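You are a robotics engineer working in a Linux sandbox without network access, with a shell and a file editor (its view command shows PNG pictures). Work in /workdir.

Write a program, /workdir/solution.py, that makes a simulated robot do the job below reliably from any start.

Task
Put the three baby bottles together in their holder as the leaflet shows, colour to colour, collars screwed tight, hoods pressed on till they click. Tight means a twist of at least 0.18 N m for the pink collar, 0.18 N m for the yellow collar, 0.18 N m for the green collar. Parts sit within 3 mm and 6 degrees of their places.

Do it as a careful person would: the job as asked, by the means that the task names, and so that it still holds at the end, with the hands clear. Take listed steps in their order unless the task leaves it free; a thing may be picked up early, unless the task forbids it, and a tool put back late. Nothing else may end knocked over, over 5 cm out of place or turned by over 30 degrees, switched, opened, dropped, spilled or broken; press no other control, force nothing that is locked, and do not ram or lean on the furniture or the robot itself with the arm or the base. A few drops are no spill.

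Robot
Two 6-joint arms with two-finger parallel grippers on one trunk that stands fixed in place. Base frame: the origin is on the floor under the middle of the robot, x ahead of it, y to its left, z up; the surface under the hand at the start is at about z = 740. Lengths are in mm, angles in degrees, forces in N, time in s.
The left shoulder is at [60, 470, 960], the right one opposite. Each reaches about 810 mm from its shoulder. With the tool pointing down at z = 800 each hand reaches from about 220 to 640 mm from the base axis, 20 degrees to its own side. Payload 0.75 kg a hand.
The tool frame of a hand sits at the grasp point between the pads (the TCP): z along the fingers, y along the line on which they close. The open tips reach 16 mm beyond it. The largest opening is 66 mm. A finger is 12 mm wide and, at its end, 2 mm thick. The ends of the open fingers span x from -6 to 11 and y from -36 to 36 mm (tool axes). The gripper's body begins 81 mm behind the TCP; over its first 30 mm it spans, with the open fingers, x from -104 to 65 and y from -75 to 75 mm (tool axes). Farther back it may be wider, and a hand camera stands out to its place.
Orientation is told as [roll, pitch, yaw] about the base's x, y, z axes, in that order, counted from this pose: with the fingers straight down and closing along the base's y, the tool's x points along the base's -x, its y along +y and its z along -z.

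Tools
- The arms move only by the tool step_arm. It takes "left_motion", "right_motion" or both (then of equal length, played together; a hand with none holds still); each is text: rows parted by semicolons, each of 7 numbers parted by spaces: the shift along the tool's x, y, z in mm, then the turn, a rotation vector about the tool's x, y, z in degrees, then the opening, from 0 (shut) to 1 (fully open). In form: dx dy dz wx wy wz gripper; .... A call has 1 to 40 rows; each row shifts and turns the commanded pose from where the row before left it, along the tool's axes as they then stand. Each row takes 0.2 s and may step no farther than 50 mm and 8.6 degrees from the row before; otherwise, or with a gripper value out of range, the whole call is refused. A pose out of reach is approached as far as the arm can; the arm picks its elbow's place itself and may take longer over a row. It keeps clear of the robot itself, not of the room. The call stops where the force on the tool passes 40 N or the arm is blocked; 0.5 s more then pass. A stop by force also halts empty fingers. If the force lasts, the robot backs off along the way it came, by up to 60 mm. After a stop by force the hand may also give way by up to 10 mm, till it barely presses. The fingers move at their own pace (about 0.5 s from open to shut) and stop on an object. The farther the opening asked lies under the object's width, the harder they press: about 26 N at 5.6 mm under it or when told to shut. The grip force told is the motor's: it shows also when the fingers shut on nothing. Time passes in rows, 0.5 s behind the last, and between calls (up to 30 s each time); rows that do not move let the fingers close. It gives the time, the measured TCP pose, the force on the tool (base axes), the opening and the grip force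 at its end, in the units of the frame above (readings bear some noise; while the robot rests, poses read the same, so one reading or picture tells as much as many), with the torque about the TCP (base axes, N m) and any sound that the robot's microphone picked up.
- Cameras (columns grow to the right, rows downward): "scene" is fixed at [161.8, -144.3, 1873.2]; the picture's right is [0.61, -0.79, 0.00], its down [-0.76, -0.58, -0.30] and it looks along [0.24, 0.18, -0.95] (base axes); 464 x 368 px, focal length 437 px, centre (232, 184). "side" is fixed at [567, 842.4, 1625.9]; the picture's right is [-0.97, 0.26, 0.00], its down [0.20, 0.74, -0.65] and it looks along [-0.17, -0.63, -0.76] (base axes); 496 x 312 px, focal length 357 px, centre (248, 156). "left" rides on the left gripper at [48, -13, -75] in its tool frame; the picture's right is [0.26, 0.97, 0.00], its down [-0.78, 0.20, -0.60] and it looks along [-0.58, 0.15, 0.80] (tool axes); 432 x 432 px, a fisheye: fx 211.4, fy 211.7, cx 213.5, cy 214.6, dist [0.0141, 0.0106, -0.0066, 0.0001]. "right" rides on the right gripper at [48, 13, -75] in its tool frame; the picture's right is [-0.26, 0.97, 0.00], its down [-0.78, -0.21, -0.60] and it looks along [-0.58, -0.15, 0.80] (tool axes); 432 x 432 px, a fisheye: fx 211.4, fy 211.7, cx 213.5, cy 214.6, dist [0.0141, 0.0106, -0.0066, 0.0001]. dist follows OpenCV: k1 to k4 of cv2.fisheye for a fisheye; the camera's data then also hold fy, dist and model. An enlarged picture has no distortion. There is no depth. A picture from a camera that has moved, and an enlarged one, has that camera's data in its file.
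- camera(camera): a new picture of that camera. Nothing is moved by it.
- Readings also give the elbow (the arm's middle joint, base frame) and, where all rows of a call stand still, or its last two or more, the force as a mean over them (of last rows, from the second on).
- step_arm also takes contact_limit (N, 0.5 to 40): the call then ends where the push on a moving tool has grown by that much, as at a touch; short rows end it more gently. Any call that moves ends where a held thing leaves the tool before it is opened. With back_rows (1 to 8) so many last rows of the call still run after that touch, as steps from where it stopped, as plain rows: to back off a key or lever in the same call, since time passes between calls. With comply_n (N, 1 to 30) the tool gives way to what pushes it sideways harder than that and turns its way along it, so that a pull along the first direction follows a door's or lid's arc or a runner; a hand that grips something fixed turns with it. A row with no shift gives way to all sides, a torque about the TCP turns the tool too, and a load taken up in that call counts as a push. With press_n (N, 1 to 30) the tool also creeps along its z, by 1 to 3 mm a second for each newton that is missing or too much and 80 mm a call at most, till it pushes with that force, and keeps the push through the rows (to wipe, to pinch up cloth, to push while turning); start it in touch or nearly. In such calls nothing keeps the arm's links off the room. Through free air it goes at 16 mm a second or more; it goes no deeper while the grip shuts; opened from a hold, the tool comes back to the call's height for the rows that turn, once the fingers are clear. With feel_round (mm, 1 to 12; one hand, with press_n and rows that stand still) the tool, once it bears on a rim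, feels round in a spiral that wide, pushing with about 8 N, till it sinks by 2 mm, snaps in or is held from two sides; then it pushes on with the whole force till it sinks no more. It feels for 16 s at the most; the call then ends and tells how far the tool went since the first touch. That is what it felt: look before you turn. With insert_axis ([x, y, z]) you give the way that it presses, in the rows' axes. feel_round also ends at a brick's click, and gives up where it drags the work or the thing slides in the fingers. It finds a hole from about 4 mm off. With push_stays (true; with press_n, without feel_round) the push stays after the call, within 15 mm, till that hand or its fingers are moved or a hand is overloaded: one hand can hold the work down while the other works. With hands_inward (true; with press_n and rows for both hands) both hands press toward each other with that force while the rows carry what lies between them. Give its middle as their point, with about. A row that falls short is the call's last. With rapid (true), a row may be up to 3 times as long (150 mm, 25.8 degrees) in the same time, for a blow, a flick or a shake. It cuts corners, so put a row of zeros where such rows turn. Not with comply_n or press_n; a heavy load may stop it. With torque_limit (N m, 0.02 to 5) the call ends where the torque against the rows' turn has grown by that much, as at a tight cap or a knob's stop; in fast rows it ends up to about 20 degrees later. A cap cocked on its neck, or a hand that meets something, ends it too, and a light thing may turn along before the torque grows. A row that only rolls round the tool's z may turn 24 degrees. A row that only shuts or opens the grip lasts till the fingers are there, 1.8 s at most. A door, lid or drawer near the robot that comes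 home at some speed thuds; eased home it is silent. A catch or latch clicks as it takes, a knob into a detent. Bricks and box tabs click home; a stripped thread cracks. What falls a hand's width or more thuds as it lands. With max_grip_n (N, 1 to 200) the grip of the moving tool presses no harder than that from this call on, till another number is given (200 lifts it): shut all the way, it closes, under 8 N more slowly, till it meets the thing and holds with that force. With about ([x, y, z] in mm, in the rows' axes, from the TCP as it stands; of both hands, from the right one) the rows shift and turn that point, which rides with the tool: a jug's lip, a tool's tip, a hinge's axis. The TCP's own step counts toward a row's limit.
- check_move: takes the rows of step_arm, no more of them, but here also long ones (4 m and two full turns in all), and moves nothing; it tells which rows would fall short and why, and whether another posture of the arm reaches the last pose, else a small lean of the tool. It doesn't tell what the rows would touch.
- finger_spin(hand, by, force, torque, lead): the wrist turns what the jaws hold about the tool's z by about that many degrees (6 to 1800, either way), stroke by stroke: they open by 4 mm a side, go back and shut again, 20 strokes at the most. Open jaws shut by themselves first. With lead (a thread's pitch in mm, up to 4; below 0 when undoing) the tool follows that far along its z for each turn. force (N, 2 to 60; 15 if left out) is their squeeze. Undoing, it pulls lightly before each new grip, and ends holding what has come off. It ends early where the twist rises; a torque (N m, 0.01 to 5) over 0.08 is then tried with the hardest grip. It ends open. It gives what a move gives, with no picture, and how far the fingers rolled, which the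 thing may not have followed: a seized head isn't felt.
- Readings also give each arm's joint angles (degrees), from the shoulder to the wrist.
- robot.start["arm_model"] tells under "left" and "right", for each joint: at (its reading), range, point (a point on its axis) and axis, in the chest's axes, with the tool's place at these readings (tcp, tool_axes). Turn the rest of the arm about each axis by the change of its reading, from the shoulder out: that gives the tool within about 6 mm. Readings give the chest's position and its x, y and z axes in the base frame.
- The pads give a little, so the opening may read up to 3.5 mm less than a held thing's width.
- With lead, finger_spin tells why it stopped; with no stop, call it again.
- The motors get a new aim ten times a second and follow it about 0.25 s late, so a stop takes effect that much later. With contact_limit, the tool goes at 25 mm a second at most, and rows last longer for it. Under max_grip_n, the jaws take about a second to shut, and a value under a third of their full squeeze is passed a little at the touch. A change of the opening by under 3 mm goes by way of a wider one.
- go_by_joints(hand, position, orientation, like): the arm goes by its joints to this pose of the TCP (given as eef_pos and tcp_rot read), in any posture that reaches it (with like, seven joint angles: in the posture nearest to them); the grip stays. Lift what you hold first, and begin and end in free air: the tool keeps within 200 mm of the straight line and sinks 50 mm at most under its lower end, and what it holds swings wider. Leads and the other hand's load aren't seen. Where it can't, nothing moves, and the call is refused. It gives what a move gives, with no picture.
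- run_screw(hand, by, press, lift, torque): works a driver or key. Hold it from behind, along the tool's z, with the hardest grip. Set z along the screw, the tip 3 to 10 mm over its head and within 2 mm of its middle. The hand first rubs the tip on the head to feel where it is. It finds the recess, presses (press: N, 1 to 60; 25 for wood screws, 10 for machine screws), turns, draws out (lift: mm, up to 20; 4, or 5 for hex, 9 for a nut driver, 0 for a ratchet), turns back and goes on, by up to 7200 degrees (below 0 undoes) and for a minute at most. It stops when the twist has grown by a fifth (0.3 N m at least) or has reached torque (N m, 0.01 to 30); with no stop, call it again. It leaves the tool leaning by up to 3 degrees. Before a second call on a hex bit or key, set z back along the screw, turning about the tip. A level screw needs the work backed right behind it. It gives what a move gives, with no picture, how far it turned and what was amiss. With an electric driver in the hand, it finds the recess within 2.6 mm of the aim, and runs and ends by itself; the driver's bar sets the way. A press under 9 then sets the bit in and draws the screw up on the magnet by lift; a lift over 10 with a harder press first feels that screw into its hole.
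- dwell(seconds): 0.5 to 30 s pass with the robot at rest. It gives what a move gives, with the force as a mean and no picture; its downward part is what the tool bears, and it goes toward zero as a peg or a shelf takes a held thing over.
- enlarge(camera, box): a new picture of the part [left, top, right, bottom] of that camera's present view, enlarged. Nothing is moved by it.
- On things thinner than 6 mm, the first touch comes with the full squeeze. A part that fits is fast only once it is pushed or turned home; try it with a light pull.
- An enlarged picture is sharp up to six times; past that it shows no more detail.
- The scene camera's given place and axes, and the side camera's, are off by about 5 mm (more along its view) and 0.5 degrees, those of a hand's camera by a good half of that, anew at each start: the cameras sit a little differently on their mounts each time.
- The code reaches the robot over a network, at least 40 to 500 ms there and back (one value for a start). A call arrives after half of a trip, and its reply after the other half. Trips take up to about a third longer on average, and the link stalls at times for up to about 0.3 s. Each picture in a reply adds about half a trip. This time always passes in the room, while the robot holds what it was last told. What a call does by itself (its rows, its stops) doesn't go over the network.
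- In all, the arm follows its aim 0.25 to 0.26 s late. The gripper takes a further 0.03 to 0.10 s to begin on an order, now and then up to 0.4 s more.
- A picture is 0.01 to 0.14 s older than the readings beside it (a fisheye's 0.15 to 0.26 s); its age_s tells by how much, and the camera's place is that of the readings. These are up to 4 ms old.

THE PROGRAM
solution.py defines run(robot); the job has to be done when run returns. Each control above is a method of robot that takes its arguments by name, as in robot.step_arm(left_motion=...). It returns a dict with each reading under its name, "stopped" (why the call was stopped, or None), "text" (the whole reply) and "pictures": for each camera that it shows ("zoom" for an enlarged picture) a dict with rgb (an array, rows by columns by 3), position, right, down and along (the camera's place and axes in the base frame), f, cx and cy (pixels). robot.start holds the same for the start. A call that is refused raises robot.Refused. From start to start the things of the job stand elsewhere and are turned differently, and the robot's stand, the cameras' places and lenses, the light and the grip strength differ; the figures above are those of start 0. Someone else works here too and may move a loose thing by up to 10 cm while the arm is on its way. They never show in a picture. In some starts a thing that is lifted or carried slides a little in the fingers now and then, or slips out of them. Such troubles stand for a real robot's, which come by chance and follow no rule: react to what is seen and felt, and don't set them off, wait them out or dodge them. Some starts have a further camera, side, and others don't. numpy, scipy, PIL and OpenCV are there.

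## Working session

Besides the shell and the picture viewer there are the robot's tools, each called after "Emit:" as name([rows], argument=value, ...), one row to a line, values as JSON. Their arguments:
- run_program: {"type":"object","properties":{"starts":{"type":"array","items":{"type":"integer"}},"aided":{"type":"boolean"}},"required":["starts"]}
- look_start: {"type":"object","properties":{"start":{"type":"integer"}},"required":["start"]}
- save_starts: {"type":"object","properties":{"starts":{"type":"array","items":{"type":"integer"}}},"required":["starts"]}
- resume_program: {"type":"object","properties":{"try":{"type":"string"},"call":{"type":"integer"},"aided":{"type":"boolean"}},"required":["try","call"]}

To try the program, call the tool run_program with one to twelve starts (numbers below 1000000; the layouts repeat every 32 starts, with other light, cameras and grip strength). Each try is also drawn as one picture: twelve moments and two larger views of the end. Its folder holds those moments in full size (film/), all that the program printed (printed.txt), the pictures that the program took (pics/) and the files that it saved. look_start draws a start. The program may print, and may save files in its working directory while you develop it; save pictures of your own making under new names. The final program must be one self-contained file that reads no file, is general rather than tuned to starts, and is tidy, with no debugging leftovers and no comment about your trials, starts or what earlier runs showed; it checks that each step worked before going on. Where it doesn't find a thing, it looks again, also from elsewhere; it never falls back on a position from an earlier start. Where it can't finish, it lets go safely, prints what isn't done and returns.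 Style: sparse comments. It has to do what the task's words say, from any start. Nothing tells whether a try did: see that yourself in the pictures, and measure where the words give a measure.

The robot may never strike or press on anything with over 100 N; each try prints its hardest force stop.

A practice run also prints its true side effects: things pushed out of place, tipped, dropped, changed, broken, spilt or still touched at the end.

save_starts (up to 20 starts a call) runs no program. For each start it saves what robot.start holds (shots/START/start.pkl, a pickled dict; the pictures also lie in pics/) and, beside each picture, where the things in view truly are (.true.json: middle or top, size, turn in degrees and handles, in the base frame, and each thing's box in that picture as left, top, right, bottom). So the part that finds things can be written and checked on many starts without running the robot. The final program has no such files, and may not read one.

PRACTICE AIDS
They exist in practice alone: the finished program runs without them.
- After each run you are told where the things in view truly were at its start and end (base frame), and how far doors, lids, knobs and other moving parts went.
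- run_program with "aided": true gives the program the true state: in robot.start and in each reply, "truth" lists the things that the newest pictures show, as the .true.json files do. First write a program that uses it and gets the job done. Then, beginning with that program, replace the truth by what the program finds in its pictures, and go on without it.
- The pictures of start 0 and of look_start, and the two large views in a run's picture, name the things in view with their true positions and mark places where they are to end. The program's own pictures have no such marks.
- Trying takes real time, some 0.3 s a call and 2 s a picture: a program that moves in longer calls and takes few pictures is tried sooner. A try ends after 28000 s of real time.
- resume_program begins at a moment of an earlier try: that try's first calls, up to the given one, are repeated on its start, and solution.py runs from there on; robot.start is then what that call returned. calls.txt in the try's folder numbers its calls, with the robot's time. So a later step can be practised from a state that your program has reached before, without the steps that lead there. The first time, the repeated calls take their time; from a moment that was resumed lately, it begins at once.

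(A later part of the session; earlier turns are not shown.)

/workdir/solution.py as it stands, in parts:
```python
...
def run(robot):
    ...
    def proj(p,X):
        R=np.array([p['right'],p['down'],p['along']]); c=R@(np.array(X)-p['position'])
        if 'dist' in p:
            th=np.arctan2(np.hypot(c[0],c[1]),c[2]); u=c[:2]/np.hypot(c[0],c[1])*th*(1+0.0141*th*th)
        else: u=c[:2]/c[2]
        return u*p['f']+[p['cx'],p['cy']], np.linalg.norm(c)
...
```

```bash
cd /workdir; cat > dev/geo0.py <<'E'
import numpy as np, cv2
from scipy.spatial.transform import Rotation
TABLE=740.
def rotvec(v): return cv2.Rodrigues(np.asarray(v,float))[0]
def logrot(R): return Rotation.from_matrix(R).as_rotvec()
def unit(v): return v/np.linalg.norm(v,axis=-1,keepdims=True)
class View:
    def __init__(self,pic):
        self.rgb=pic['rgb'].astype(np.float32)/255
        self.p=np.array(pic['position'],float)
        u,_,vt=np.linalg.svd(np.array([pic['right'],pic['down'],pic['along']],float).T); self.R=u@vt
        self.f=np.array([pic['f'],pic.get('fy',pic['f'])]); self.c=np.array([pic['cx'],pic['cy']])
        self.k=pic.get('dist')
        if self.k is None: self.c=self.c-0.5
    def bend(self,t):
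        t2=t*t;k=self.k
        return t*(1+t2*(k[0]+t2*(k[1]+t2*(k[2]+t2*k[3]))))
    def project(self,X):
        c=(X-self.p)@self.R
        if self.k is None: return c[...,:2]/np.maximum(c[...,2:],1e-3)*self.f+self.c
        r=np.linalg.norm(c[...,:2],axis=-1,keepdims=True)+1e-9
        return c[...,:2]/r*self.bend(np.minimum(np.arctan2(r,c[...,2:]),1.6))*self.f+self.c
    def rays(self,uv):
        m=(np.asarray(uv,float)-self.c)/self.f
        if self.k is None: return unit(np.concatenate([m,np.ones_like(m[...,:1])],-1))@self.R.T
        r=np.linalg.norm(m,axis=-1,keepdims=True)+1e-9; t=r.copy()
        for _ in range(5): t*=r/self.bend(t)
        return np.concatenate([m/r*np.sin(t),np.cos(t)],-1)@self.R.T
    def sample(self,uv):
        uv=uv.astype(np.float32)
        return cv2.remap(self.rgb,uv[...,0],uv[...,1],cv2.INTER_CUBIC)
def ramp(x,a,b): return np.clip((x-a)/(b-a),0,1)
def tint(c,colour):
    R,G,B=c[...,0],c[...,1],c[...,2]; S=R+G+B+0.06
    if colour=='green': return ramp((G-np.maximum(R,B))/S,0.0,0.06)
    if colour=='blue': return ramp((B-R)/S,0.13,0.22)
    if colour=='plate': return ramp((B-R)/S,-0.04,0.02)*ramp(S,0.2,0.35)
    if colour=='pink': return ramp((R-G)/S,0.06,0.12)*ramp((B-G)/(np.abs(R-G)+0.02),-0.25,-0.05)
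    if colour=='yellow': return ramp((G-B)/S,0.14,0.21)*ramp((R-G)/S,-0.06,0.0)
    if colour=='amber': return ramp((G-B)/S,0.12,0.18)*ramp((R-G)/S,0.02,0.07)*ramp(R,0.15,0.35)
    if colour=='white': return ramp(np.abs(R-B)/S,0.17,0.10)*ramp(S,0.6,1.0)
class Shape:
    def __init__(self,profile):
        self.prof=p=np.array(profile,float)
        d=np.roll(p,-1,0)-p; self.d=d; self.n=unit(np.c_[d[:,1],-d[:,0]])
        self.radius=p[:,0].max(); self.height=p[:,1].max()
        m=np.zeros((int(self.height*4)+9,int(self.radius*4)+9),np.uint8)
        q=np.where(p[:,:1]==0,p-[2,0],p)
        cv2.fillPoly(m,[np.round((q+[0,1])*4*16).astype(np.int32)],1,shift=4)
        self.mask=cv2.erode(m,np.ones((3,3),np.uint8))>0
    def inside(self,P):
        i=np.clip((P[...,2]+1)*4+0.5,0,self.mask.shape[0]-1).astype(int); j=np.clip(np.hypot(P[...,0],P[...,1])*4+0.5,0,self.mask.shape[1]-1).astype(int)
        return self.mask[i,j]
    def outline(self,e,step):
        p,n,d=self.prof,self.n,self.d; rho=np.hypot(e[0],e[1])+1e-6; f0=np.arctan2(e[1],e[0]); out=[]
        for i in range(len(p)):
            r,z=p[i]; n0,n1=n[i-1],n[i]
            if r>0 and n0[0]*n1[1]-n0[1]*n1[0]>0:
                k=max(12,int(2*np.pi*r/step)); a=np.arange(k)*2*np.pi/k
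                v=np.c_[rho*np.cos(a)-r,np.full(k,e[2]-z)]
                a=a[(v@n0)*(v@n1)<0]+f0; c,s,o=np.cos(a),np.sin(a),np.ones(len(a)); m=n0+n1
                out.append(np.c_[r*c,r*s,z*o,-s,c,0*o,m[0]*c,m[0]*s,m[1]*o,i*o])
            if n1[0]>0.05:
                cs=(n1[0]*r-n1[1]*(e[2]-z))/(n1[0]*rho); k=int(np.hypot(*d[i])/step+0.5)
                if abs(cs)<1 and k:
                    q=p[i]+d[i]*((np.arange(k)+0.5)/k)[:,None]; o=np.ones(k)
                    for a in(f0+np.arccos(cs),f0-np.arccos(cs)):
                        c,s=np.cos(a),np.sin(a)
                        out.append(np.c_[q[:,0]*c,q[:,0]*s,q[:,1],o*d[i,0]*c,o*d[i,0]*s,o*d[i,1],o*n1[0]*c,o*n1[0]*s,o*n1[1],o*i+0.5])
        return np.vstack(out)
PROF={'bottle':[(0,0),(26,0),(27,1),(27,77),(25.5,82),(20,88),(20,104),(17,104),(17,88),(0,88)],
'vent':[(0,0),(4.5,0),(4.5,46),(15,46),(15,53),(19.5,53),(19.5,62),(9,62),(9,68),(0,68)],
'teat':[(0,0),(19.5,0),(19.5,3),(14,3),(14,11),(11.5,18),(5.5,25),(5.3,29),(6,33),(4,37),(0,38)],
'collar':[(0,0),(27,0),(27,16),(23,17),(23,24),(22,25),(14,25),(14,22),(22,22),(22,1),(0,1)],
'hood':[(0,0),(26.5,0),(26.5,28),(24.5,38),(19,45),(10,48.3),(0,49)],
'ring':[(0,8),(34,8),(34,37),(33,38),(29,38),(28,37),(28,9),(0,9)]}
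SH={k:Shape(v) for k,v in PROF.items()}
class Solid:
    def __init__(self,kind,colour,p,R=None):
        self.kind,self.colour,self.p=kind,colour,np.array(p,float); self.R=np.eye(3) if R is None else R
    @property
    def shape(self): return SH[self.kind]
    def hides(self,X,eye):
        s=self.shape; P=(X-self.p)@self.R; e=(eye-self.p)@self.R; d=unit(e-P)
        c=np.array([0,0,s.height/2]); rad=np.hypot(s.radius,s.height/2)
        t=np.sum((c-P)*d,1); near=(np.linalg.norm(P+t[:,None]*d-c,axis=1)<rad)&(t>-rad)
        out=np.zeros(len(X),bool)
        if near.any():
            ts=np.maximum(t[near,None]+np.linspace(-rad,rad,int(rad*1.5)),1.5)
            out[near]=s.inside(P[near,None]+ts[...,None]*d[near,None]).any(1)
        return out
def outline(view,s,others):
    dist=np.linalg.norm(view.p-s.p); step=max(1.0,2.5*dist/view.f[0])
    o=s.shape.outline((view.p-s.p)@s.R,step)
    X=o[:,:3]@s.R.T+s.p; T=unit(o[:,3:6])@s.R.T; N=unit(o[:,6:9])@s.R.T
    uv=view.project(X); h,w=view.rgb.shape[:2]
    ok=(uv>4).all(1)&(uv[:,0]<w-5)&(uv[:,1]<h-5)
    if view.k is not None: ok&=np.linalg.norm(uv-view.c,axis=1)<232
    for b in others:
        if ok.any(): ok[ok]=~b.hides(X[ok],view.p)
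    X,T,N,uv,tag=X[ok],T[ok],N[ok],uv[ok],o[ok,9]
    t=unit(view.project(X+0.1*T)-uv); n=np.c_[t[:,1],-t[:,0]]
    n*=np.sign(np.sum(n*(view.project(X+0.1*N)-uv),1))[:,None]
    return X,uv,n,tag
def edges(view,uv,n,colour,reach):
    s=np.arange(-reach-2,reach+2.01,0.5)
    c=np.clip(view.sample(uv[:,None]+s[None,:,None]*n[:,None]),0,1)
    g=np.linalg.norm(c[:,6:-2]-c[:,2:-6],axis=2)
    a,b=c[:,:-8],c[:,8:]
    rel=g/(0.15+(a+b).mean(2))
    score=np.minimum(rel,0.5+0.1*rel)*(0.05+tint(a,colour))*(1.15-tint(b,colour))*np.exp(-0.5*(s[4:-4]/reach)**2)
    peak=np.zeros_like(g,bool); peak[:,1:-1]=(g[:,1:-1]>=g[:,:-2])&(g[:,1:-1]>g[:,2:])
    score=score*peak; i=np.clip(score.argmax(1),1,g.shape[1]-2); k=np.arange(len(uv))
    l,m,r=g[k,i-1],g[k,i],g[k,i+1]
    off=s[4:-4][i]+0.5*np.clip(0.5*(l-r)/(l-2*m+r-1e-9),-0.5,0.5)
    return off,ramp(score[k,i],0.02,0.15)
def slope(view,X,n):
    uv=view.project(X)
    return np.stack([np.sum((view.project(X+0.05*e)-uv)*n,1)/0.05 for e in np.eye(3)],1)
def solids_from_truth(truth):
    out=[]
    for t in truth:
        n=t['name']; p=np.array([*t['centre'][:2],t['foot_top_z'][0]])
        if t['tilt']: continue
        if 'holder' in n:
            a=np.radians(t['yaw']); d=np.array([np.cos(a),np.sin(a),0])
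            out+=[Solid('ring',c,p+d*k*PITCH) for c,k in(('pink',-1),('yellow',0),('green',1))]
        elif 'bottle' in n: out.append(Solid('bottle','white',p))
        elif 'vent' in n: out.append(Solid('vent','blue',p))
        elif 'teat' in n: out.append(Solid('teat','amber',p))
        else: out.append(Solid(n.split()[1],n.split()[0],p))
    return out
PITCH=85.
def draw(view,solids,scale=2):
    im=cv2.resize((view.rgb[...,::-1]*255).astype(np.uint8),None,fx=scale,fy=scale,interpolation=cv2.INTER_CUBIC)
    for s in solids:
        X,uv,n,_=outline(view,s,solids)
        for u in uv: cv2.circle(im,tuple(np.round(((u+0.5)*scale-0.5)).astype(int)),0 if scale<2 else 1,(255,255,0) if s.colour!='blue' else (0,0,255),-1)
    return im
def coarse(view,solids):
    maps={c:cv2.GaussianBlur(tint(view.rgb,c).astype(np.float32),(0,0),1.5) for c in('green','blue','pink','yellow')}
    P=[];C=[]
    for s in solids:
        if s.colour in maps:
            a=np.linspace(0,6.28,9)[:-1]; r={'ring':31,'collar':19,'hood':15,'vent':13}[s.kind]; z={'ring':38,'collar':24,'hood':35,'vent':62}[s.kind]
            P+=list(s.p+np.c_[r*np.cos(a),r*np.sin(a),z+0*a]); C+=[s.colour]*8
    P=np.array(P);C=np.array(C); R=view.R.copy(); best=np.zeros(3)
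    for step,n in((1.5,5),(0.5,3)):
        g=np.radians(np.stack(np.meshgrid(*[np.arange(-n,n+1)*step]*3),-1).reshape(-1,3))+best
        Q=np.einsum('kij,nj->kni',Rotation.from_rotvec(-g).as_matrix(),P-view.p)+view.p
        uv=view.project(Q).astype(np.float32); sc=0
        for c in maps:
            if (C==c).any(): sc=sc+cv2.remap(maps[c],np.ascontiguousarray(uv[:,C==c,0]),np.ascontiguousarray(uv[:,C==c,1]),cv2.INTER_LINEAR).sum(1)
        best=g[np.argmax(sc)]
    view.R=rotvec(best)@R
def pnp(view,solids,reaches=(8,6,4,3,2,2)):
    for reach in reaches:
        J=[];r=[];w=[]
        for s in solids:
            X,uv,n,_=outline(view,s,solids)
            if len(X)<5: continue
            off,wt=edges(view,uv,n,s.colour,reach); g=slope(view,X,n)
            J.append(np.c_[-g,-np.cross(X-view.p,g)]); r.append(off); w.append(wt)
        J,r,w=np.vstack(J),np.concatenate(r),np.concatenate(w); x=np.zeros(6)
        for c in(reach,reach/2,max(0.7,reach/4),max(0.7,reach/4)):
            e=r-J@x; ww=w/(1+(e/c)**2)**2
            H=J.T@(J*ww[:,None])+np.diag([0.05]*3+[100]*3); x=np.linalg.solve(H,J.T@(ww*r))
        view.p=view.p+x[:3]; view.R=rotvec(x[3:])@view.R
    return (w*(abs(e)<1)).sum()/w.sum(),w.sum(),np.sqrt(np.diag(np.linalg.inv(H)))
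E
cat > dev/cal1.py <<'E'
import sys,pickle; sys.path.insert(0,'dev')
from geo0 import *
np.set_printoptions(precision=1,suppress=True,linewidth=200)
res={};ims=[]
for st in(0,1,4,9):
    log=pickle.load(open(f'runs/005_start{st}/log.pkl','rb')); S=solids_from_truth(log[0][2]['truth']); last=None; out=[]
    for name,k,r in log:
        if name=='dwell': last=r
        if name=='camera' and k['camera']!='scene':
            h=k['camera']; v=View(r['pictures'][h]); p0,R0=v.p.copy(),v.R.copy()
            coarse(v,S); q=pnp(v,S)
            out.append(dict(hand=h,q=last[h+'_joint angles'],tcp=last[h+'_eef_pos'],rpy=last[h+'_tcp_rot'],p0=p0,R0=R0,p=v.p,R=v.R,fit=q))
            if st==0:
                print(h,np.array(last[h+'_joint angles']),'dp',v.p-p0,'dr',np.degrees(logrot(v.R@R0.T)),'drcam',np.degrees(logrot(R0.T@v.R)),round(q[0],2),int(q[1]))
                if len(ims)<4 and len(out)%3==1: ims.append(draw(v,S))
    res[st]=(out,log[0][2]['arm_model'])
pickle.dump(res,open('dev/cal1.pkl','wb'))
cv2.imwrite('/tmp/m.png',np.vstack([np.hstack(ims[:2]),np.hstack(ims[2:])]))
E
time python3 dev/cal1.py
```

```text
left [62.1 14.1  0.  88.5 -0.1 78.7  0.3] dp [-0.7 -3.6 -2.6] dr [-1.5 -1.3 -3.5] drcam [-2.  -2.1  2.8] 0.87 671
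left [ 30.4   6.8   0.  105.9   0.1  68.8  89.4] dp [-4.   3.  -2.4] dr [-0.5 -1.7 -3.7] drcam [-0.1 -3.6  1.9] 0.87 430
left [  6.6   6.8   0.  106.9   0.1  48.1  89.9] dp [-3.   0.4 -3.4] dr [ 2.1 -1.5 -3.7] drcam [-0.6 -3.7  2.5] 0.89 118
left [ 52.2   6.6   0.  105.    0.   69.5   0.1] dp [ 1.2 -4.  -2.8] dr [-1.2 -1.2 -3.5] drcam [-1.8 -2.2  2.7] 0.87 640
left [ 29.3 -13.    0.  132.3  -0.2  42.    0. ] dp [ 2.  -1.3 -0.6] dr [ 0.4 -2.2 -3.4] drcam [-1.7 -2.4  2.9] 0.86 408
left [ 22.   27.6   0.   67.6  -0.1  85.6 -49.8] dp [ 3.7 -2.8 -3.2] dr [-0.4 -1.1 -3.5] drcam [-0.9 -1.4  3.2] 0.9 554
left [48.5 43.9  0.  47.5  0.1 89.7 49.8] dp [-1.4  1.4 -1.8] dr [-1.2 -1.6 -3.5] drcam [-1.3 -3.3  1.9] 0.86 595
left [ 63.    0.7   0.  117.2   0.1  63.6  50.1] dp [ 1.   0.3 -1.3] dr [-1.8 -1.  -3.7] drcam [-1.  -3.6  1.9] 0.8 596
left [51.6 20.1  0.  80.   0.1 80.6 49.8] dp [-1.8  2.4 -2.5] dr [-1.4 -1.7 -3.5] drcam [-1.4 -3.5  1.8] 0.85 695
left [ 36.8 -17.1   0.  138.6  -0.2  39.6 -49.8] dp [ 0.7 -5.8 -0.1] dr [ 0.1 -2.  -3.6] drcam [-1.3 -1.5  3.6] 0.86 656
left [56.1 22.9  0.  83.5  0.  74.6 49.8] dp [-3.   2.2 -2.9] dr [-1.6 -1.8 -3.7] drcam [-1.6 -3.7  1.9] 0.89 570
left [ 35.5  52.    0.   27.8   0.  116.   49.9] dp [-1.3  3.4 -2.6] dr [-1.5 -1.  -3.2] drcam [-1.  -3.1  1.7] 0.88 613
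left [ 54.   -2.9   0.  112.9   0.1  71.6  89.5] dp [-2.   0.6 -0.7] dr [-1.1 -1.2 -3.5] drcam [ 0.  -3.4  1.8] 0.8 442
left [ 53.3   1.4   0.  115.6   0.1  63.6   0.2] dp [ 0.6 -4.9 -3.3] dr [-1.2 -1.3 -3.6] drcam [-1.8 -2.2  2.8] 0.88 569
left [ 56.5  21.3   0.   85.9   0.   54.2 -90.2] dp [-5.1 -7.9  3.3] dr [-0.5 -1.9 -3.6] drcam [-0.2 -1.1  4. ] 0.9 489
left [  5.5  -8.1   0.  121.8   0.1  47.7  49.6] dp [ 0.9  3.1 -0.9] dr [ 1.7 -1.2 -3.4] drcam [-1.  -2.8  2.7] 0.94 191
left [22.  33.7  0.  61.2 -0.1 86.1  0.3] dp [ 3.7  1.6 -3. ] dr [-0.4 -1.2 -3.6] drcam [-1.2 -2.3  2.8] 0.94 354
left [63.  20.2  0.  89.1  0.  52.9  0. ] dp [ 0.7 -4.4  0.1] dr [-1.2 -2.  -3.7] drcam [-1.9 -2.7  2.8] 0.91 505
left [30.3 38.8  0.  59.6 -0.1 82.7 49.6] dp [ 0.4  2.3 -2.1] dr [-0.5 -1.2 -3.6] drcam [-0.8 -3.   2.2] 0.93 415
left [60.1 12.   0.  95.7  0.1 54.5 89.9] dp [-4.5  3.3 -1.3] dr [-1.1 -2.4 -3.5] drcam [ 0.2 -4.   1.8] 0.87 704
left [19.7 35.5  0.  64.4  0.1 96.2 89.9] dp [ 0.1 -3.3 -0. ] dr [-0.5 -1.  -4.3] drcam [-0.8 -3.5  2.6] 0.9 156
left [  8.7  49.1   0.   40.4   0.1 106.5  89.9] dp [-2.6  0.9 -5.9] dr [ 0.2 -0.9 -3.4] drcam [-1.  -2.8  1.9] 0.88 124
left [ 23.9  11.    0.  103.3   0.   67.4  90. ] dp [-1.7  2.4 -1.5] dr [-0.2 -1.2 -3.5] drcam [-0.1 -3.1  2. ] 0.89 285
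left [ 5.4 19.5  0.  88.1  0.  88.1  0.1] dp [ 1.6  2.1 -5.2] dr [-0.3 -1.3 -3.6] drcam [-1.5 -1.7  3. ] 0.88 273
left [ 43.    4.9   0.  105.7  -0.2  85.9 -49.8] dp [-0.8 -5.4 -4.5] dr [-1.4 -0.8 -3.5] drcam [-1.  -1.   3.5] 0.82 463
left [ 31.   10.5   0.   99.9  -0.1  51.  -89.8] dp [-2.  -6.2  0.5] dr [ 0.4 -2.1 -3.5] drcam [-0.2 -1.   4. ] 0.94 635
right [ 35.5  20.    0.   91.2  -0.2  50.  -49.8] dp [ 3.1 -5.6 -2.8] dr [ 0.3  2.4 -0.3] drcam [0.6 1.3 2. ] 0.93 545
right [31.  47.2  0.  43.7 -0.1 90.3 -0.1] dp [ 0.5 -4.5  0.3] dr [0.5 2.7 0.3] drcam [2.4 1.2 0.4] 0.94 297
right [ 54.3   5.3   0.  111.2  -0.1  65.  -89.8] dp [ 4.3 -5.6 -1.9] dr [-0.1  2.5 -0.4] drcam [-1.6  1.4  1.5] 0.9 461
right [ 39.    8.5   0.  102.3   0.   69.9 -50.2] dp [ 1.3 -5.7 -1.4] dr [ 0.5  2.4 -0.2] drcam [0.2 1.8 1.6] 0.9 761
right [ 57.9  30.    0.   71.9   0.   93.8 -89.7] dp [ 4.9 -5.9 -1.7] dr [-0.   2.7 -0. ] drcam [-1.8  2.   0.7] 0.88 354
right [36.6 14.7  0.  97.9 -0.1 69.4 -0.3] dp [ 0.5 -4.8  0.9] dr [ 0.5  2.6 -0.3] drcam [2.2 1.1 1.1] 0.9 488
right [34.2 14.4  0.  95.7  0.1 86.9 -0.1] dp [ 0.3 -4.5  1.8] dr [ 0.8  2.7 -0.2] drcam [2.3 1.5 0.6] 0.93 389
right [ 54.9  45.3   0.   39.3  -0.1  96.4 -89.7] dp [ 5.  -6.9 -2.6] dr [0.1 2.5 0.5] drcam [-1.7  1.8  0.6] 0.86 683
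right [ 61.3   9.4   0.  104.   -0.2  48.4 -90. ] dp [ 5.7 -5.  -2.5] dr [-0.4  2.2 -0.4] drcam [-1.1  0.9  1.8] 0.86 556
right [ 42.   -3.8   0.  121.9   0.1  63.   -0.3] dp [-0.1 -3.7  0.2] dr [ 0.2  2.5 -0.5] drcam [2.1 0.8 1.1] 0.92 545
right [ 55.2   2.5   0.  108.7   0.2  50.1  -0.3] dp [ 1.1 -4.8 -0.2] dr [-0.4  2.3 -0.4] drcam [2.  0.3 1.3] 0.91 620
right [26.9 16.3  0.  91.8  0.  72.6 90. ] dp [ 1.6 -3.  -0.8] dr [ 1.4  2.7 -0.1] drcam [ 2.  -2.  -1.3] 0.98 293
right [ 58.1  -7.    0.  120.6   0.   47.8  -0.1] dp [ 1.3 -5.1 -0.1] dr [-0.4  2.4 -0.4] drcam [1.9 0.3 1.4] 0.93 616
right [ 37.8 -13.1   0.  125.3   0.   48.9   0. ] dp [-0.1 -3.7 -1.9] dr [ 0.3  2.2 -0.4] drcam [1.9 0.2 1.3] 0.88 533
real	0m33.982s
user	0m33.278s
sys	0m0.550s
```

View /tmp/m.png

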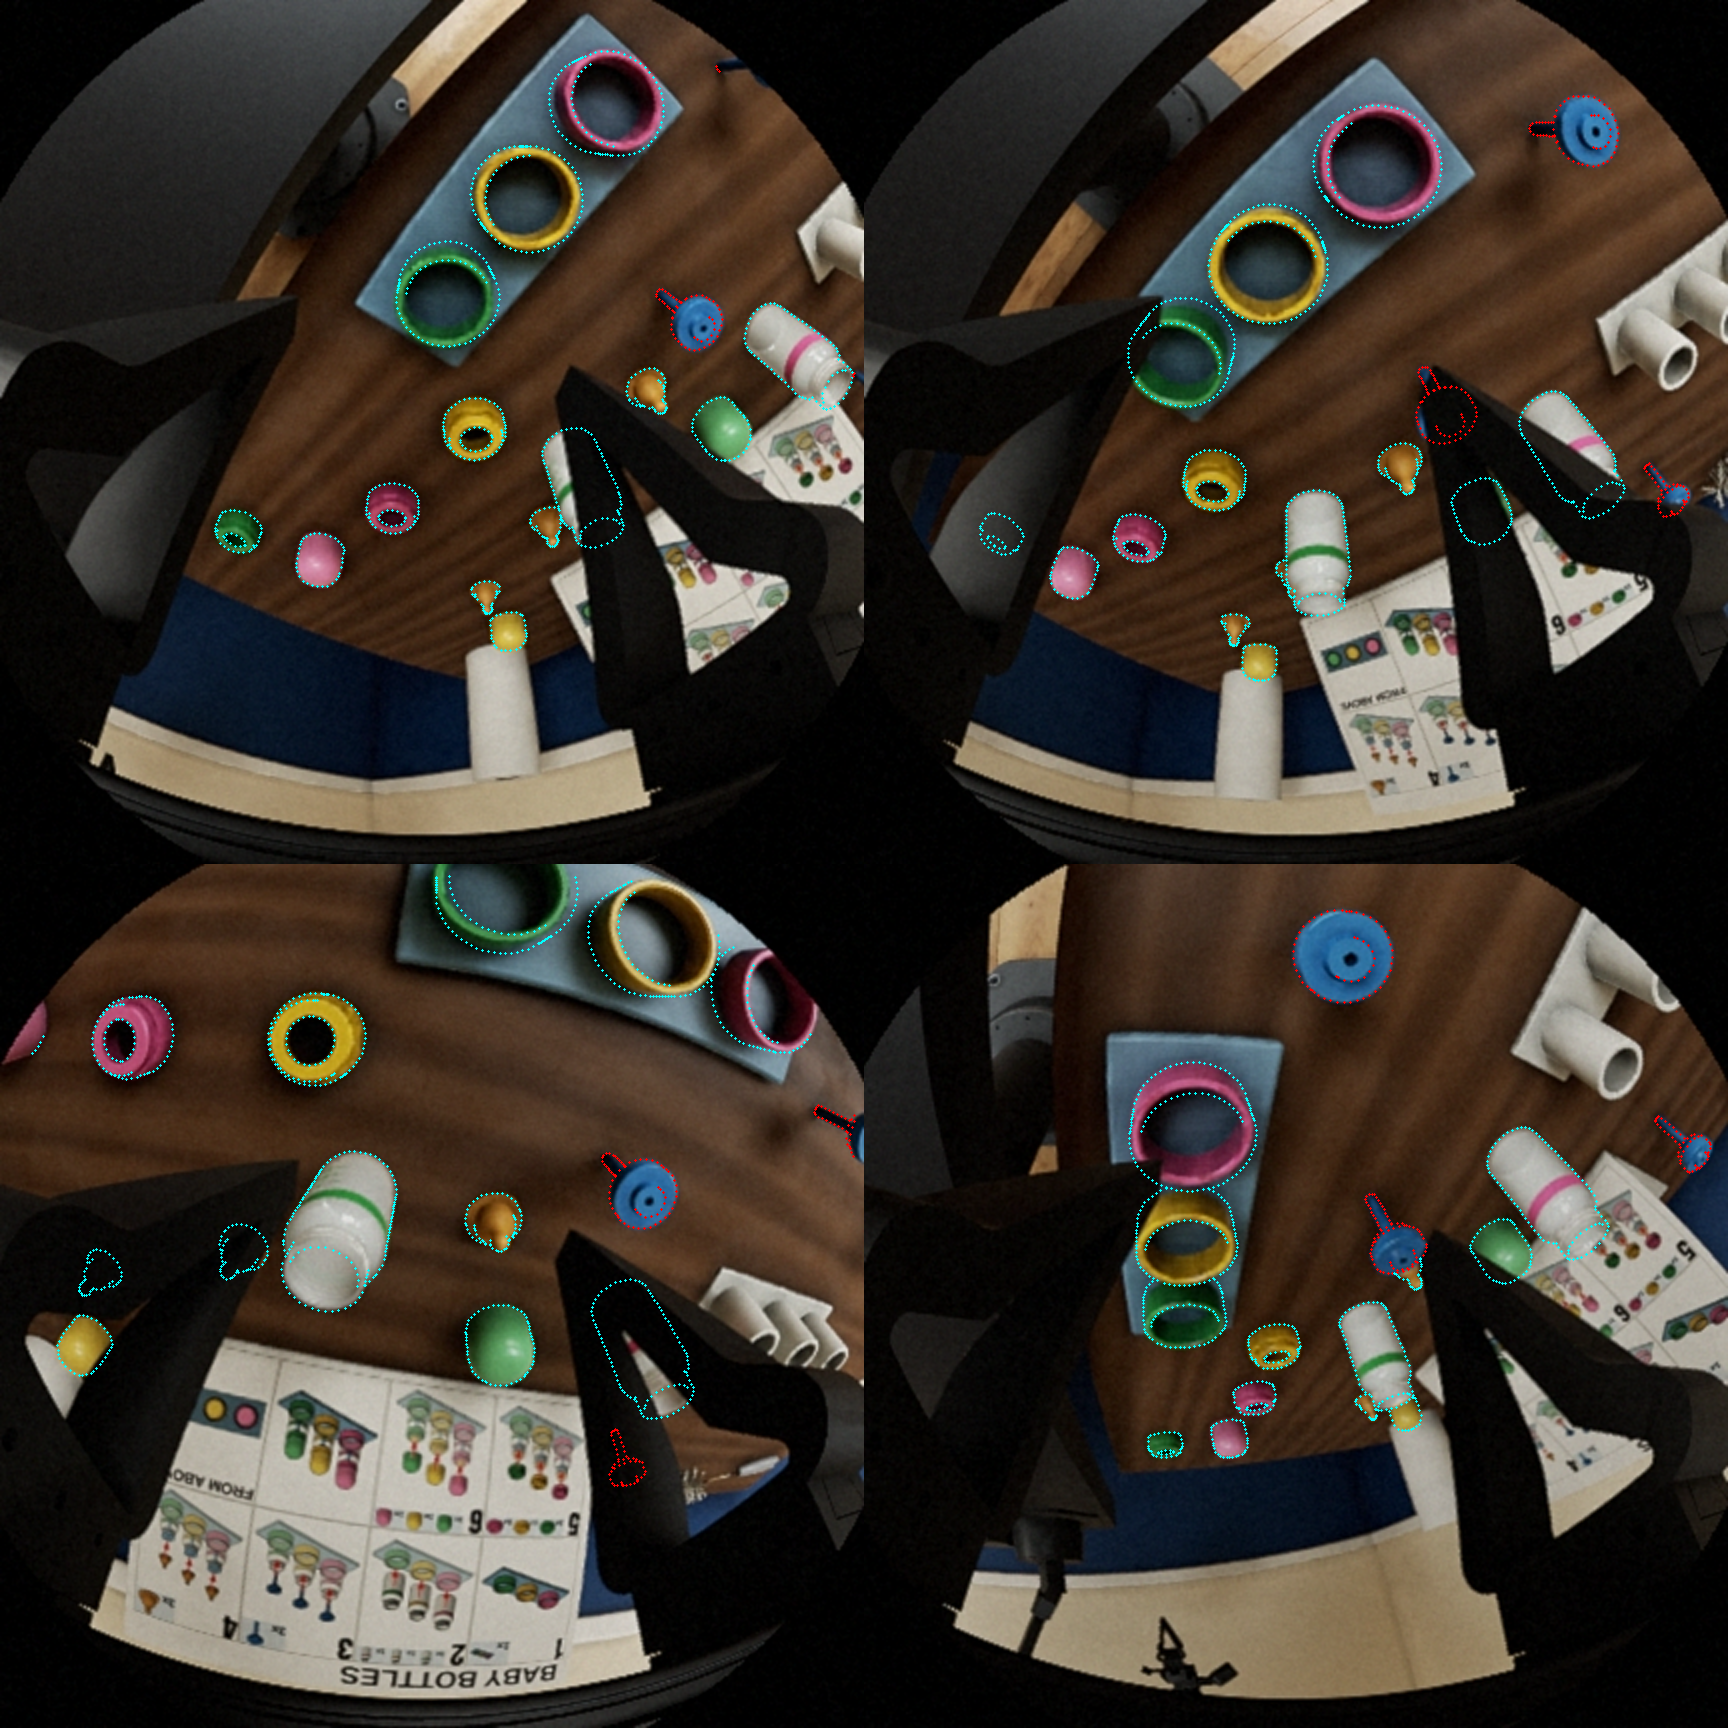

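```bash
cd /workdir; sed -i 's/o\*n1\[1\],o\*i+0.5\]/o*n1[1],i+(np.arange(k)+0.5)\/k]/; s/^PITCH=85./PITCH=86./; s/(34,8),(34,37),(33,38),(29,38),(28,37),(28,9)/(33,10),(33,37),(32,38),(28.5,38),(27.5,37),(27.5,11)/; s/\[(0,8),(33/[(0,10),(33/; s/(27.5,11),(0,9)/(27.5,11),(0,11)/' dev/geo0.py
cat > dev/cal2.py <<'E'
import sys,pickle; sys.path.insert(0,'dev')
import geo0
from geo0 import *
import scipy.sparse as sp, scipy.sparse.linalg as sl
np.set_printoptions(precision=2,suppress=True,linewidth=200)
PROF['hood']=[(0,0),(26.5,0),(26.5,14),(26.3,28),(25.5,34),(23.5,40),(19,45),(14,47.3),(8,48.5),(0,49)]
PROF['teat']=[(0,0),(19.5,0),(19.5,3),(13,3),(13,11),(11,17),(8,21),(5,25),(4.8,29),(5.5,33),(3.5,37),(0,38)]
SH['hood']=Shape(PROF['hood']);SH['teat']=Shape(PROF['teat'])
log=pickle.load(open('runs/006_start0/log.pkl','rb')); S=solids_from_truth(log[0][2]['truth'])
G=[]
for name,k,r in log:
    if name=='camera' and k['camera']!='scene':
        v=View(r['pictures'][k['camera']]); coarse(v,S); print(pnp(v,S)[:2]); G.append([v])
    if name=='enlarge':
        z=View(r['pictures']['zoom']); z.p,z.R=v.p,v.R; G[-1].append(z)
nz=len(G)
log=pickle.load(open('runs/005_start0/log.pkl','rb')); c1=pickle.load(open('dev/cal1.pkl','rb'))[0][0]; i=0
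for name,k,r in log:
    if name=='camera' and k['camera']!='scene':
        v=View(r['pictures'][k['camera']]); v.p,v.R=c1[i]['p'],c1[i]['R']; i+=1; G.append([v])
off={};n=6*len(G)+2*len(S)
for k in SH: off[k]=n; n+=2*len(SH[k].prof)
P0={k:SH[k].prof.copy() for k in SH}; S0=[s.p.copy() for s in S]
for it,reach in enumerate((4,3,3,2,2,2,2)):
    rows=[];rs=[];ws=[]
    for gi,g_ in enumerate(G):
        for v in g_:
            for si,s in enumerate(S):
                X,uv,nn,tag=outline(v,s,S)
                if len(X)<5: continue
                o,wt=edges(v,uv,nn,s.colour,reach*(1 if v.k is not None else 2.5)); g=slope(v,X,nn)
                J=np.zeros((len(X),n)); J[:,6*gi:6*gi+6]=np.c_[-g,-np.cross(X-v.p,g)]; J[:,6*len(G)+2*si:6*len(G)+2*si+2]=g[:,:2]
                rad=unit((X-s.p)*[1,1,0]); gr=np.sum(g*rad,1); i=tag.astype(int); fr=tag-i; kk=np.arange(len(X)); m=len(s.shape.prof)
                for ii,f in((i,1-fr),((i+1)%m,fr)):
                    J[kk,off[s.kind]+2*ii]+=gr*f; J[kk,off[s.kind]+2*ii+1]+=g[:,2]*f
                sc=1 if v.k is not None else 0.6
                rows.append(sp.csr_matrix(J*sc));rs.append(o*sc);ws.append(wt)
    J=sp.vstack(rows);r=np.concatenate(rs);w=np.concatenate(ws)
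    pw=np.r_[np.tile([.01]*3+[10]*3,len(G)),np.full(2*len(S),3.),np.full(n-6*len(G)-2*len(S),1.)]
    pr=np.r_[np.zeros(6*len(G)),np.concatenate([(a-s.p)[:2] for a,s in zip(S0,S)]),np.concatenate([(P0[k]-SH[k].prof).ravel() for k in SH])]
    for k in SH:
        for i,(a,b) in enumerate(P0[k]):
            if a==0: pw[off[k]+2*i]=1e8
            if b==0: pw[off[k]+2*i+1]=1e6
    x=np.zeros(n)
    for c in(reach,reach/2,0.8,0.8):
        e=r-J@x; ww=w/(1+(e/c)**2)**2
        x=np.linalg.solve((J.T@J.multiply(ww[:,None])).toarray()+np.diag(pw),J.T@(ww*r)+pw*pr)
    print(it,np.sqrt((ww*e*e).sum()/ww.sum()))
    for gi,g_ in enumerate(G):
        p=g_[0].p+x[6*gi:6*gi+3];R=rotvec(x[6*gi+3:6*gi+6])@g_[0].R
        for v in g_: v.p,v.R=p,R
    for si,s in enumerate(S): s.p[:2]+=x[6*len(G)+2*si:6*len(G)+2*si+2]
    for k in SH:
        p=SH[k].prof+x[off[k]:off[k]+2*len(P0[k])].reshape(-1,2); p[P0[k]==0]=0; SH[k]=Shape(p)
for k in SH: print(k,[tuple(map(float,np.round(p,1))) for p in SH[k].prof])
print([np.round(s.p[:2]-a[:2],1) for s,a in zip(S,S0)])
ims=[draw(g[1],S,1) for g in G[:nz]]
pickle.dump(G[:nz],open('dev/zooms.pkl','wb'))
cv2.imwrite('/tmp/m.png',np.vstack([np.hstack([ims[i] for i in r]) for r in((0,1,2),(4,5,6),(7,8,9))]))
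E
time python3 dev/cal2.py
```

```text
(np.float64(0.9160224556223155), np.float64(648.7919064721784))
(np.float64(0.8492814201418722), np.float64(455.5274175324946))
(np.float64(0.795487462964358), np.float64(134.96409090236608))
(np.float64(0.9149621094591959), np.float64(597.8551914272464))
(np.float64(0.8415614381615895), np.float64(539.6763392218944))
(np.float64(0.9069112143267503), np.float64(442.307166906234))
(np.float64(0.8651297042899813), np.float64(449.32682779635445))
(np.float64(0.8720258857907084), np.float64(751.3089334380146))
(np.float64(0.8733530063618195), np.float64(397.98038025757637))
(np.float64(0.9503307025821457), np.float64(416.702311532187))
0 0.3120767924283514
1 0.2926509158601256
2 0.28915685797951307
3 0.2789432434024318
4 0.27800314930066927
5 0.276153798055848
6 0.27495065204669733
bottle [(0.0, 0.0), (24.9, 0.0), (26.8, 2.0), (27.1, 74.8), (25.5, 81.1), (20.8, 87.0), (19.5, 103.5), (17.4, 104.6), (17.0, 88.0), (0.0, 88.0)]
vent [(0.0, 0.0), (4.2, 0.0), (4.5, 45.2), (13.9, 48.2), (15.5, 52.7), (19.0, 54.2), (19.5, 63.1), (8.8, 62.0), (9.0, 68.0), (0.0, 68.0)]
teat [(0.0, 0.0), (18.0, 0.0), (19.7, 2.2), (13.3, 3.0), (13.8, 12.1), (11.9, 16.9), (7.9, 20.8), (5.3, 25.1), (5.3, 29.0), (5.6, 33.3), (4.2, 36.8), (0.0, 38.4)]
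collar [(0.0, 0.0), (26.7, 0.0), (27.1, 14.4), (25.0, 18.1), (23.0, 23.5), (21.8, 24.8), (14.6, 24.7), (14.2, 23.7), (22.0, 22.0), (22.0, 1.0), (0.0, 1.0)]
hood [(0.0, 0.0), (26.5, 0.0), (26.5, 14.0), (26.5, 27.8), (25.3, 34.1), (24.3, 38.6), (19.2, 45.3), (13.9, 47.4), (8.1, 48.7), (0.0, 49.0)]
ring [(0.0, 10.0), (32.9, 12.5), (32.9, 36.3), (32.2, 37.6), (29.0, 37.5), (27.9, 35.7), (27.5, 11.0), (0.0, 11.0)]
[array([-0.5,  1.7]), array([-0.2, -0.2]), array([ 0. , -2.1]), array([-0.2, -0.5]), array([0.2, 0.7]), array([-0.2,  0.4]), array([0.4, 0.1]), array([ 0.2, -0.3]), array([-0.4,  0.4]), array([ 0. , -0.1]), array([ 0.2, -0. ]), array([-0.2,  0.1]), array([ 0.4, -0.5]), array([0.1, 0.3]), array([-0. , -0.5]), array([-0.7, -0. ]), array([0.5, 0.4]), array([0.3, 0. ])]
real	0m18.032s
user	0m17.606s
sys	0m0.470s
```

View /tmp/m.png

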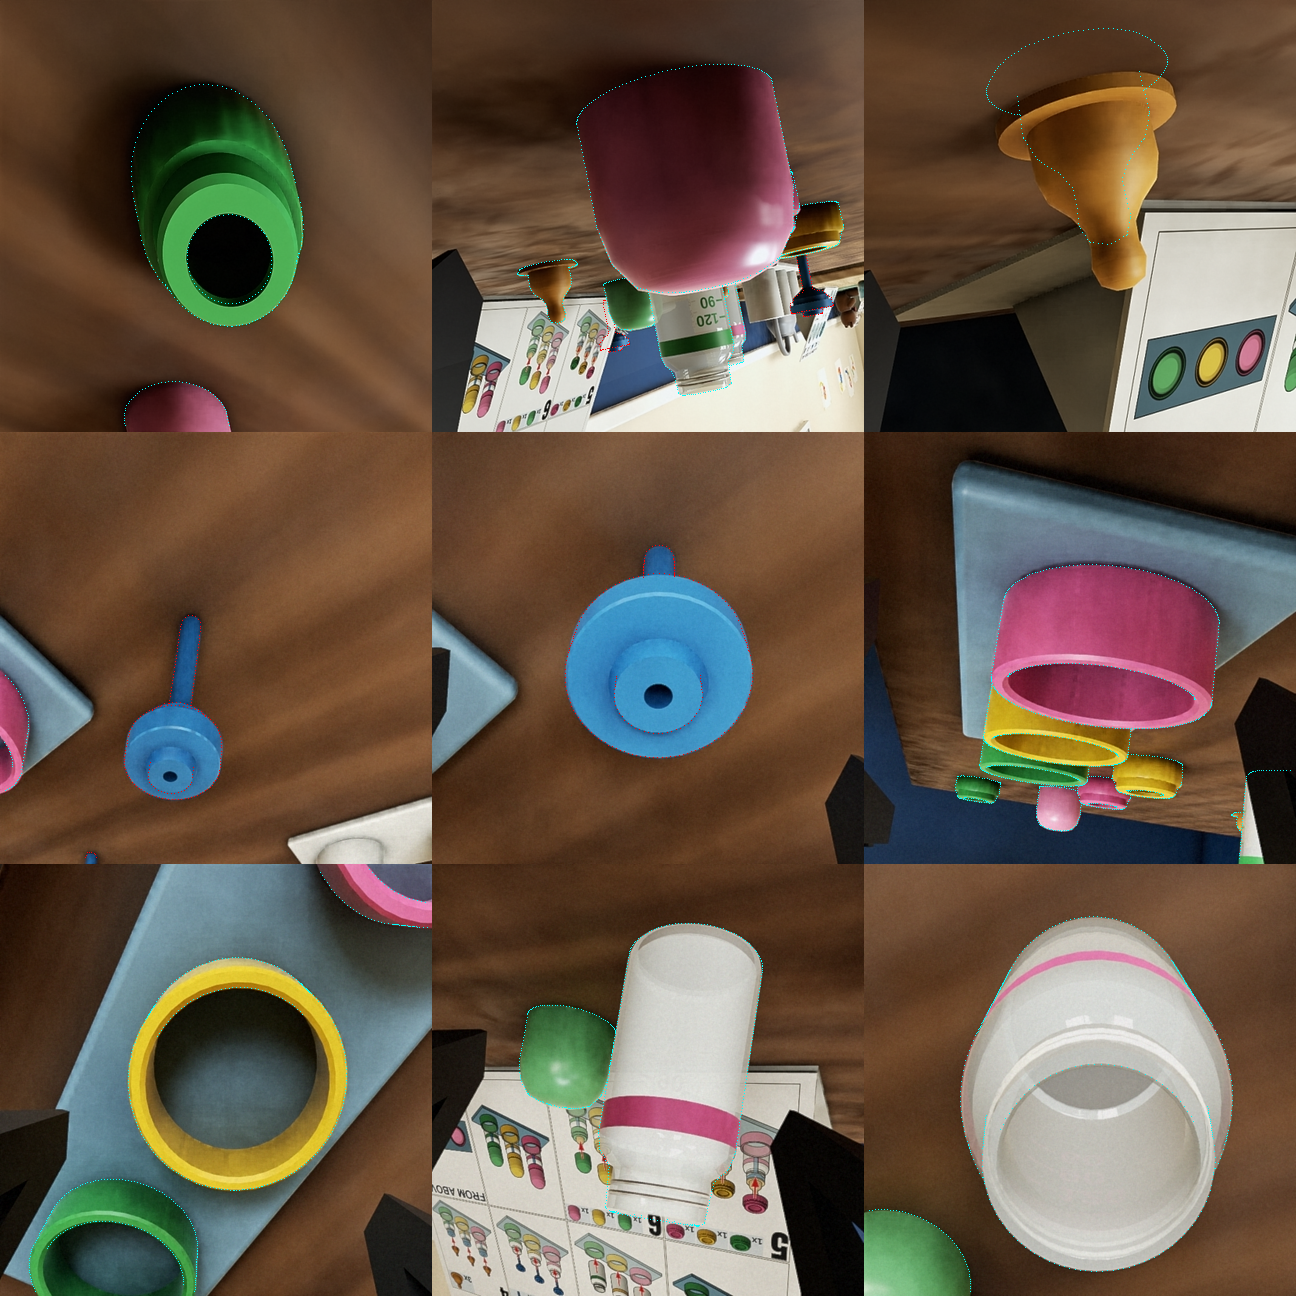

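```bash
cd /workdir; python3 - <<'E'
import re
s=open('dev/geo0.py').read()
a=s.index("PROF={"); b=s.index("SH={k")
s=s[:a]+"""PROF={'bottle':[(0,0),(25,0),(27,2),(27,75),(25.5,81),(20.5,87),(20,92),(20,99),(19.3,104),(17,104),(17,88),(0,88)],
'vent':[(0,0),(4.4,0),(4.4,45.5),(14,48),(15.5,53.5),(19.4,54),(19.4,63),(9,63),(9,68),(0,68)],
'teat':[(0,0),(19.5,0),(19.5,2.5),(13.5,2.5),(13.7,11),(11.9,17),(7.9,21),(5.3,25),(5.2,29),(5.7,33.3),(4.2,36.8),(0,38.2)],
'collar':[(0,0),(26.8,0),(27,14.5),(25,17.5),(23,17.5),(23,23.5),(21.8,24.8),(14.6,24.8),(14.6,22.5),(22,22.5),(22,1),(0,1)],
'hood':[(0,0),(26.5,0),(26.5,28),(24.3,38.6),(19.2,45.3),(13.9,47.4),(8,48.7),(0,49)],
'ring':[(0,12),(33,12),(33,36.5),(32,37.8),(29,37.8),(27.8,36.2),(27.8,13),(0,13)]}
"""+s[b:]
s=s.replace('PITCH=86.','PITCH=88.')
open('dev/geo0.py','w').write(s)
E
python3 dev/cal1.py >/dev/null
cat > dev/cal3.py <<'E'
import sys,pickle; sys.path.insert(0,'dev')
from geo0 import *
from scipy.optimize import least_squares
np.set_printoptions(precision=2,suppress=True,linewidth=200)
D=pickle.load(open('dev/cal1.pkl','rb')); R0=np.diag([-1.,1,-1])
def fk(m,q):
    R=np.eye(3);t=np.zeros(3);A=[];P=[]
    for i in(0,1,3,4,5,6):
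        a=unit(np.array(m['axis'][i]));p=np.array(m['point'][i])+[0,0,960]
        A.append(R@a);P.append(R@p+t)
        r=rotvec(a*np.radians(q[i]-m['at'][i])); t=t+R@(p-r@p); R=R@r
    return R@(np.array(m['tcp'])+[0,0,960])+t,R@np.array(m['tool_axes']).T,np.array(A),np.array(P)
for st,(out,am) in D.items():
  for h in('left','right'):
    o=[x for x in out if x['hand']==h and x['fit'][1]>250 and x['fit'][0]>0.8]
    rows=[];y=[];e0=[]
    for x in o:
        tcp,Rt,A,P=fk(am[h],x['q']); e0.append(np.linalg.norm(tcp-x['tcp']))
        cols=[np.r_[np.cross(a,x['p0']-p),a] for a,p in zip(A,P)]
        cols=[c*np.pi/180 for c in cols]
        mass=[(0.5*(P[1]+P[2]),0.8,1),(0.5*(P[2]+P[4]),0.7,2),(0.5*(P[4]+tcp),0.9,5)]
        tau=[sum(m*9.81e-3*np.cross(c-P[j],[0,0,-1])@A[j] for c,m,l in mass if j<=l) for j in range(6)]
        cols+=[cols[j]*tau[j] for j in(1,2,4)]
        cols+=[np.r_[Rt[:,i],0,0,0] for i in range(3)]+[np.r_[0,0,0,Rt[:,i]*np.pi/180] for i in range(3)]
        cols+=[np.r_[np.eye(3)[i],0,0,0] for i in range(3)]+[np.r_[np.cross(np.eye(3)[i],x['p0']-P[1]),np.eye(3)[i]]*np.pi/180 for i in range(2)]
        M=np.array(cols).T; M[3:]*=180/np.pi*4
        rows.append(M); y.append(np.r_[x['p']-x['p0'],np.degrees(logrot(x['R']@x['R0'].T))*4])
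    M=np.vstack(rows);y=np.concatenate(y)
    for name,sig in(('off',[3]*6+[1e-4]*3+[3]*3+[.3]*3+[1e-3]*5),('sag',[3]*6+[.3]*3+[3]*3+[.3]*3+[1e-3]*5),('base',[3]*6+[.3]*3+[3]*3+[.3]*3+[3,3,3,.3,.3])):
        x=np.linalg.solve(M.T@M+np.diag(0.5/np.array(sig)**2),M.T@y); e=(y-M@x).reshape(-1,6)/[1,1,1,4,4,4]
        print(st,h,len(o),name,'q',x[:6],'k',x[6:9],'cam',x[9:15],'b',x[15:] if name=='base' else '','rms',e.std(0))
    print('   fk err',np.max(e0).round(1))
E
python3 dev/cal3.py
```

```text
0 left 21 off q [ 0.57 -0.69  0.81 -0.42 -1.69 -2.93] k [ 0.  0. -0.] cam [-3.71  0.49  1.94  0.12 -0.07  0.01] b  rms [0.61 1.8  1.11 0.13 0.16 0.05]
0 left 21 sag q [ 0.57 -1.22  0.03 -0.43 -1.51 -2.93] k [ 0.06  0.21 -0.17] cam [-3.86  0.39  3.1   0.14 -0.05  0.02] b  rms [0.66 1.77 0.81 0.14 0.16 0.05]
0 left 21 base q [ 0.24 -0.28 -0.63 -0.74 -1.2  -3.15] k [ 0.    0.1  -0.25] cam [-4.28  0.59 -0.36  0.11 -0.05  0.03] b [-5.66  0.25 -3.64 -0.14  0.31] rms [0.49 0.48 0.36 0.08 0.11 0.06]
   fk err 0.7
0 right 14 off q [-1.24  0.24 -0.41  2.18  1.65 -1.7 ] k [-0.  0. -0.] cam [ 1.47  0.64  2.01  0.15  0.14 -0.02] b  rms [0.57 1.25 0.6  0.21 0.17 0.08]
0 right 14 sag q [-1.24  0.4  -0.52  2.18  1.59 -1.7 ] k [-0.02  0.04 -0.11] cam [ 1.49  0.65  1.58  0.14  0.13 -0.02] b  rms [0.57 1.25 0.53 0.21 0.17 0.08]
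0 right 14 base q [-0.61 -0.55 -0.17  1.91  1.92 -1.02] k [ 0.03 -0.    0.  ] cam [ 1.6   0.62  2.72  0.22  0.17 -0.01] b [ 4.25 -1.38 -1.48  0.14  0.33] rms [0.44 0.49 0.28 0.1  0.09 0.04]
   fk err 0.7
1 left 25 off q [ 0.19  0.23 -0.22 -0.39  0.4  -4.05] k [-0.  0.  0.] cam [-3.45  2.33  1.34  0.06  0.11  0.02] b  rms [0.7  0.47 0.7  0.1  0.13 0.07]
1 left 25 sag q [ 0.19  0.35 -0.43 -0.39  0.35 -4.05] k [-0.01  0.07 -0.09] cam [-3.43  2.35  1.06  0.06  0.11  0.02] b  rms [0.7  0.47 0.69 0.1  0.13 0.07]
1 left 25 base q [ 0.12 -0.05 -0.61 -0.56  0.47 -4.07] k [-0.01  0.13 -0.06] cam [-3.38  2.39  0.76  0.05  0.12  0.03] b [-0.23 -1.23 -1.26 -0.01  0.28] rms [0.51 0.46 0.5  0.08 0.13 0.07]
   fk err 0.7
1 right 9 off q [-1.38 -0.64  0.68  4.54 -0.95 -0.61] k [ 0.  0. -0.] cam [ 3.58  3.44 -3.71  0.06 -0.21 -0.03] b  rms [1.9  1.4  1.37 0.11 0.21 0.12]
1 right 9 sag q [-1.4  -1.49 -0.64  4.62 -0.6  -0.67] k [ 0.08  0.36 -0.16] cam [ 3.26  3.24 -1.08  0.09 -0.09 -0.03] b  rms [1.85 1.25 1.13 0.14 0.25 0.14]
1 right 9 base q [-1.52  0.12 -1.46  4.1  -0.47 -0.64] k [-0.02  0.22 -0.21] cam [ 3.14  2.84 -5.99  0.   -0.11 -0.02] b [-5.73 -2.24 -3.9   0.23  0.4 ] rms [1.29 0.43 0.46 0.05 0.21 0.09]
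   fk err 0.6
4 left 26 off q [ 1.67 -1.06  1.12 -2.41 -2.32 -4.29] k [ 0.  0. -0.] cam [-3.81  3.43  4.22  0.18 -0.25 -0.03] b  rms [1.26 3.05 1.65 0.18 0.18 0.06]
4 left 26 sag q [ 1.67 -2.04  0.08 -2.43 -1.96 -4.29] k [0.12 0.26 0.09] cam [-4.01  3.26  6.54  0.19 -0.21 -0.04] b  rms [1.27 3.05 0.93 0.23 0.23 0.06]
4 left 26 base q [ 0.85 -0.31 -0.58 -2.47 -1.87 -5.01] k [ 0.01  0.02 -0.13] cam [-3.51  3.58  0.32  0.17 -0.2   0.03] b [-9.47 -1.33 -3.91  0.16  0.26] rms [0.63 0.51 0.4  0.06 0.12 0.07]
   fk err 0.8
4 right 12 off q [ 0.92  0.88 -0.92 -3.    1.44 -1.95] k [-0. -0.  0.] cam [-0.37 -0.26 -0.57  0.06  0.23 -0.01] b  rms [1.04 0.84 1.23 0.07 0.14 0.09]
4 right 12 sag q [ 0.93  1.58 -0.74 -3.03  1.18 -1.92] k [-0.08 -0.03 -0.02] cam [-0.12 -0.19 -2.36  0.04  0.17 -0.01] b  rms [1.07 0.69 0.74 0.09 0.22 0.09]
4 right 12 base q [ 0.74 -0.01  0.28 -2.7   1.47 -2.2 ] k [ 0.02 -0.07  0.11] cam [-0.56 -0.33 -1.02  0.1   0.16 -0.02] b [ 3.05  3.73 -1.86 -0.14 -0.26] rms [0.66 0.32 0.33 0.04 0.1  0.05]
   fk err 1.0
9 left 25 off q [ 1.3   0.8  -0.9  -3.79  0.7   1.47] k [-0.  0.  0.] cam [-3.59  1.07  1.28 -0.3  -0.17  0.02] b  rms [0.92 0.76 1.36 0.11 0.16 0.05]
9 left 25 sag q [ 1.31  1.48 -1.63 -3.79  0.44  1.47] k [-0.08  0.24 -0.41] cam [-3.49  1.14 -0.29 -0.3  -0.18  0.01] b  rms [0.92 0.82 0.97 0.13 0.18 0.05]
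9 left 25 base q [ 1.14  0.47 -0.83 -3.59  0.72  1.23] k [-0.01  0.15 -0.23] cam [-3.46  1.19  0.48 -0.27 -0.21 -0.01] b [ 2.2  -2.73 -1.95  0.05 -0.27] rms [0.58 0.39 0.64 0.09 0.14 0.06]
   fk err 0.8
9 right 12 off q [ 0.93  0.26 -0.08 -1.91 -0.54  1.53] k [-0.  0.  0.] cam [ 0.43 -3.16  4.24 -0.03 -0.16  0.04] b  rms [0.71 0.84 0.86 0.13 0.14 0.09]
9 right 12 sag q [ 0.93  0.27 -0.38 -1.91 -0.53  1.53] k [-0.    0.09 -0.04] cam [ 0.41 -3.17  4.29 -0.03 -0.15  0.04] b  rms [0.72 0.82 0.84 0.13 0.14 0.09]
9 right 12 base q [ 0.45  0.46 -0.26 -1.67 -0.45  1.  ] k [-0.    0.01 -0.06] cam [ 0.04 -3.45  2.77 -0.08 -0.18  0.04] b [-2.52  1.69 -1.91 -0.08 -0.31] rms [0.56 0.31 0.82 0.07 0.09 0.06]
   fk err 0.7
```

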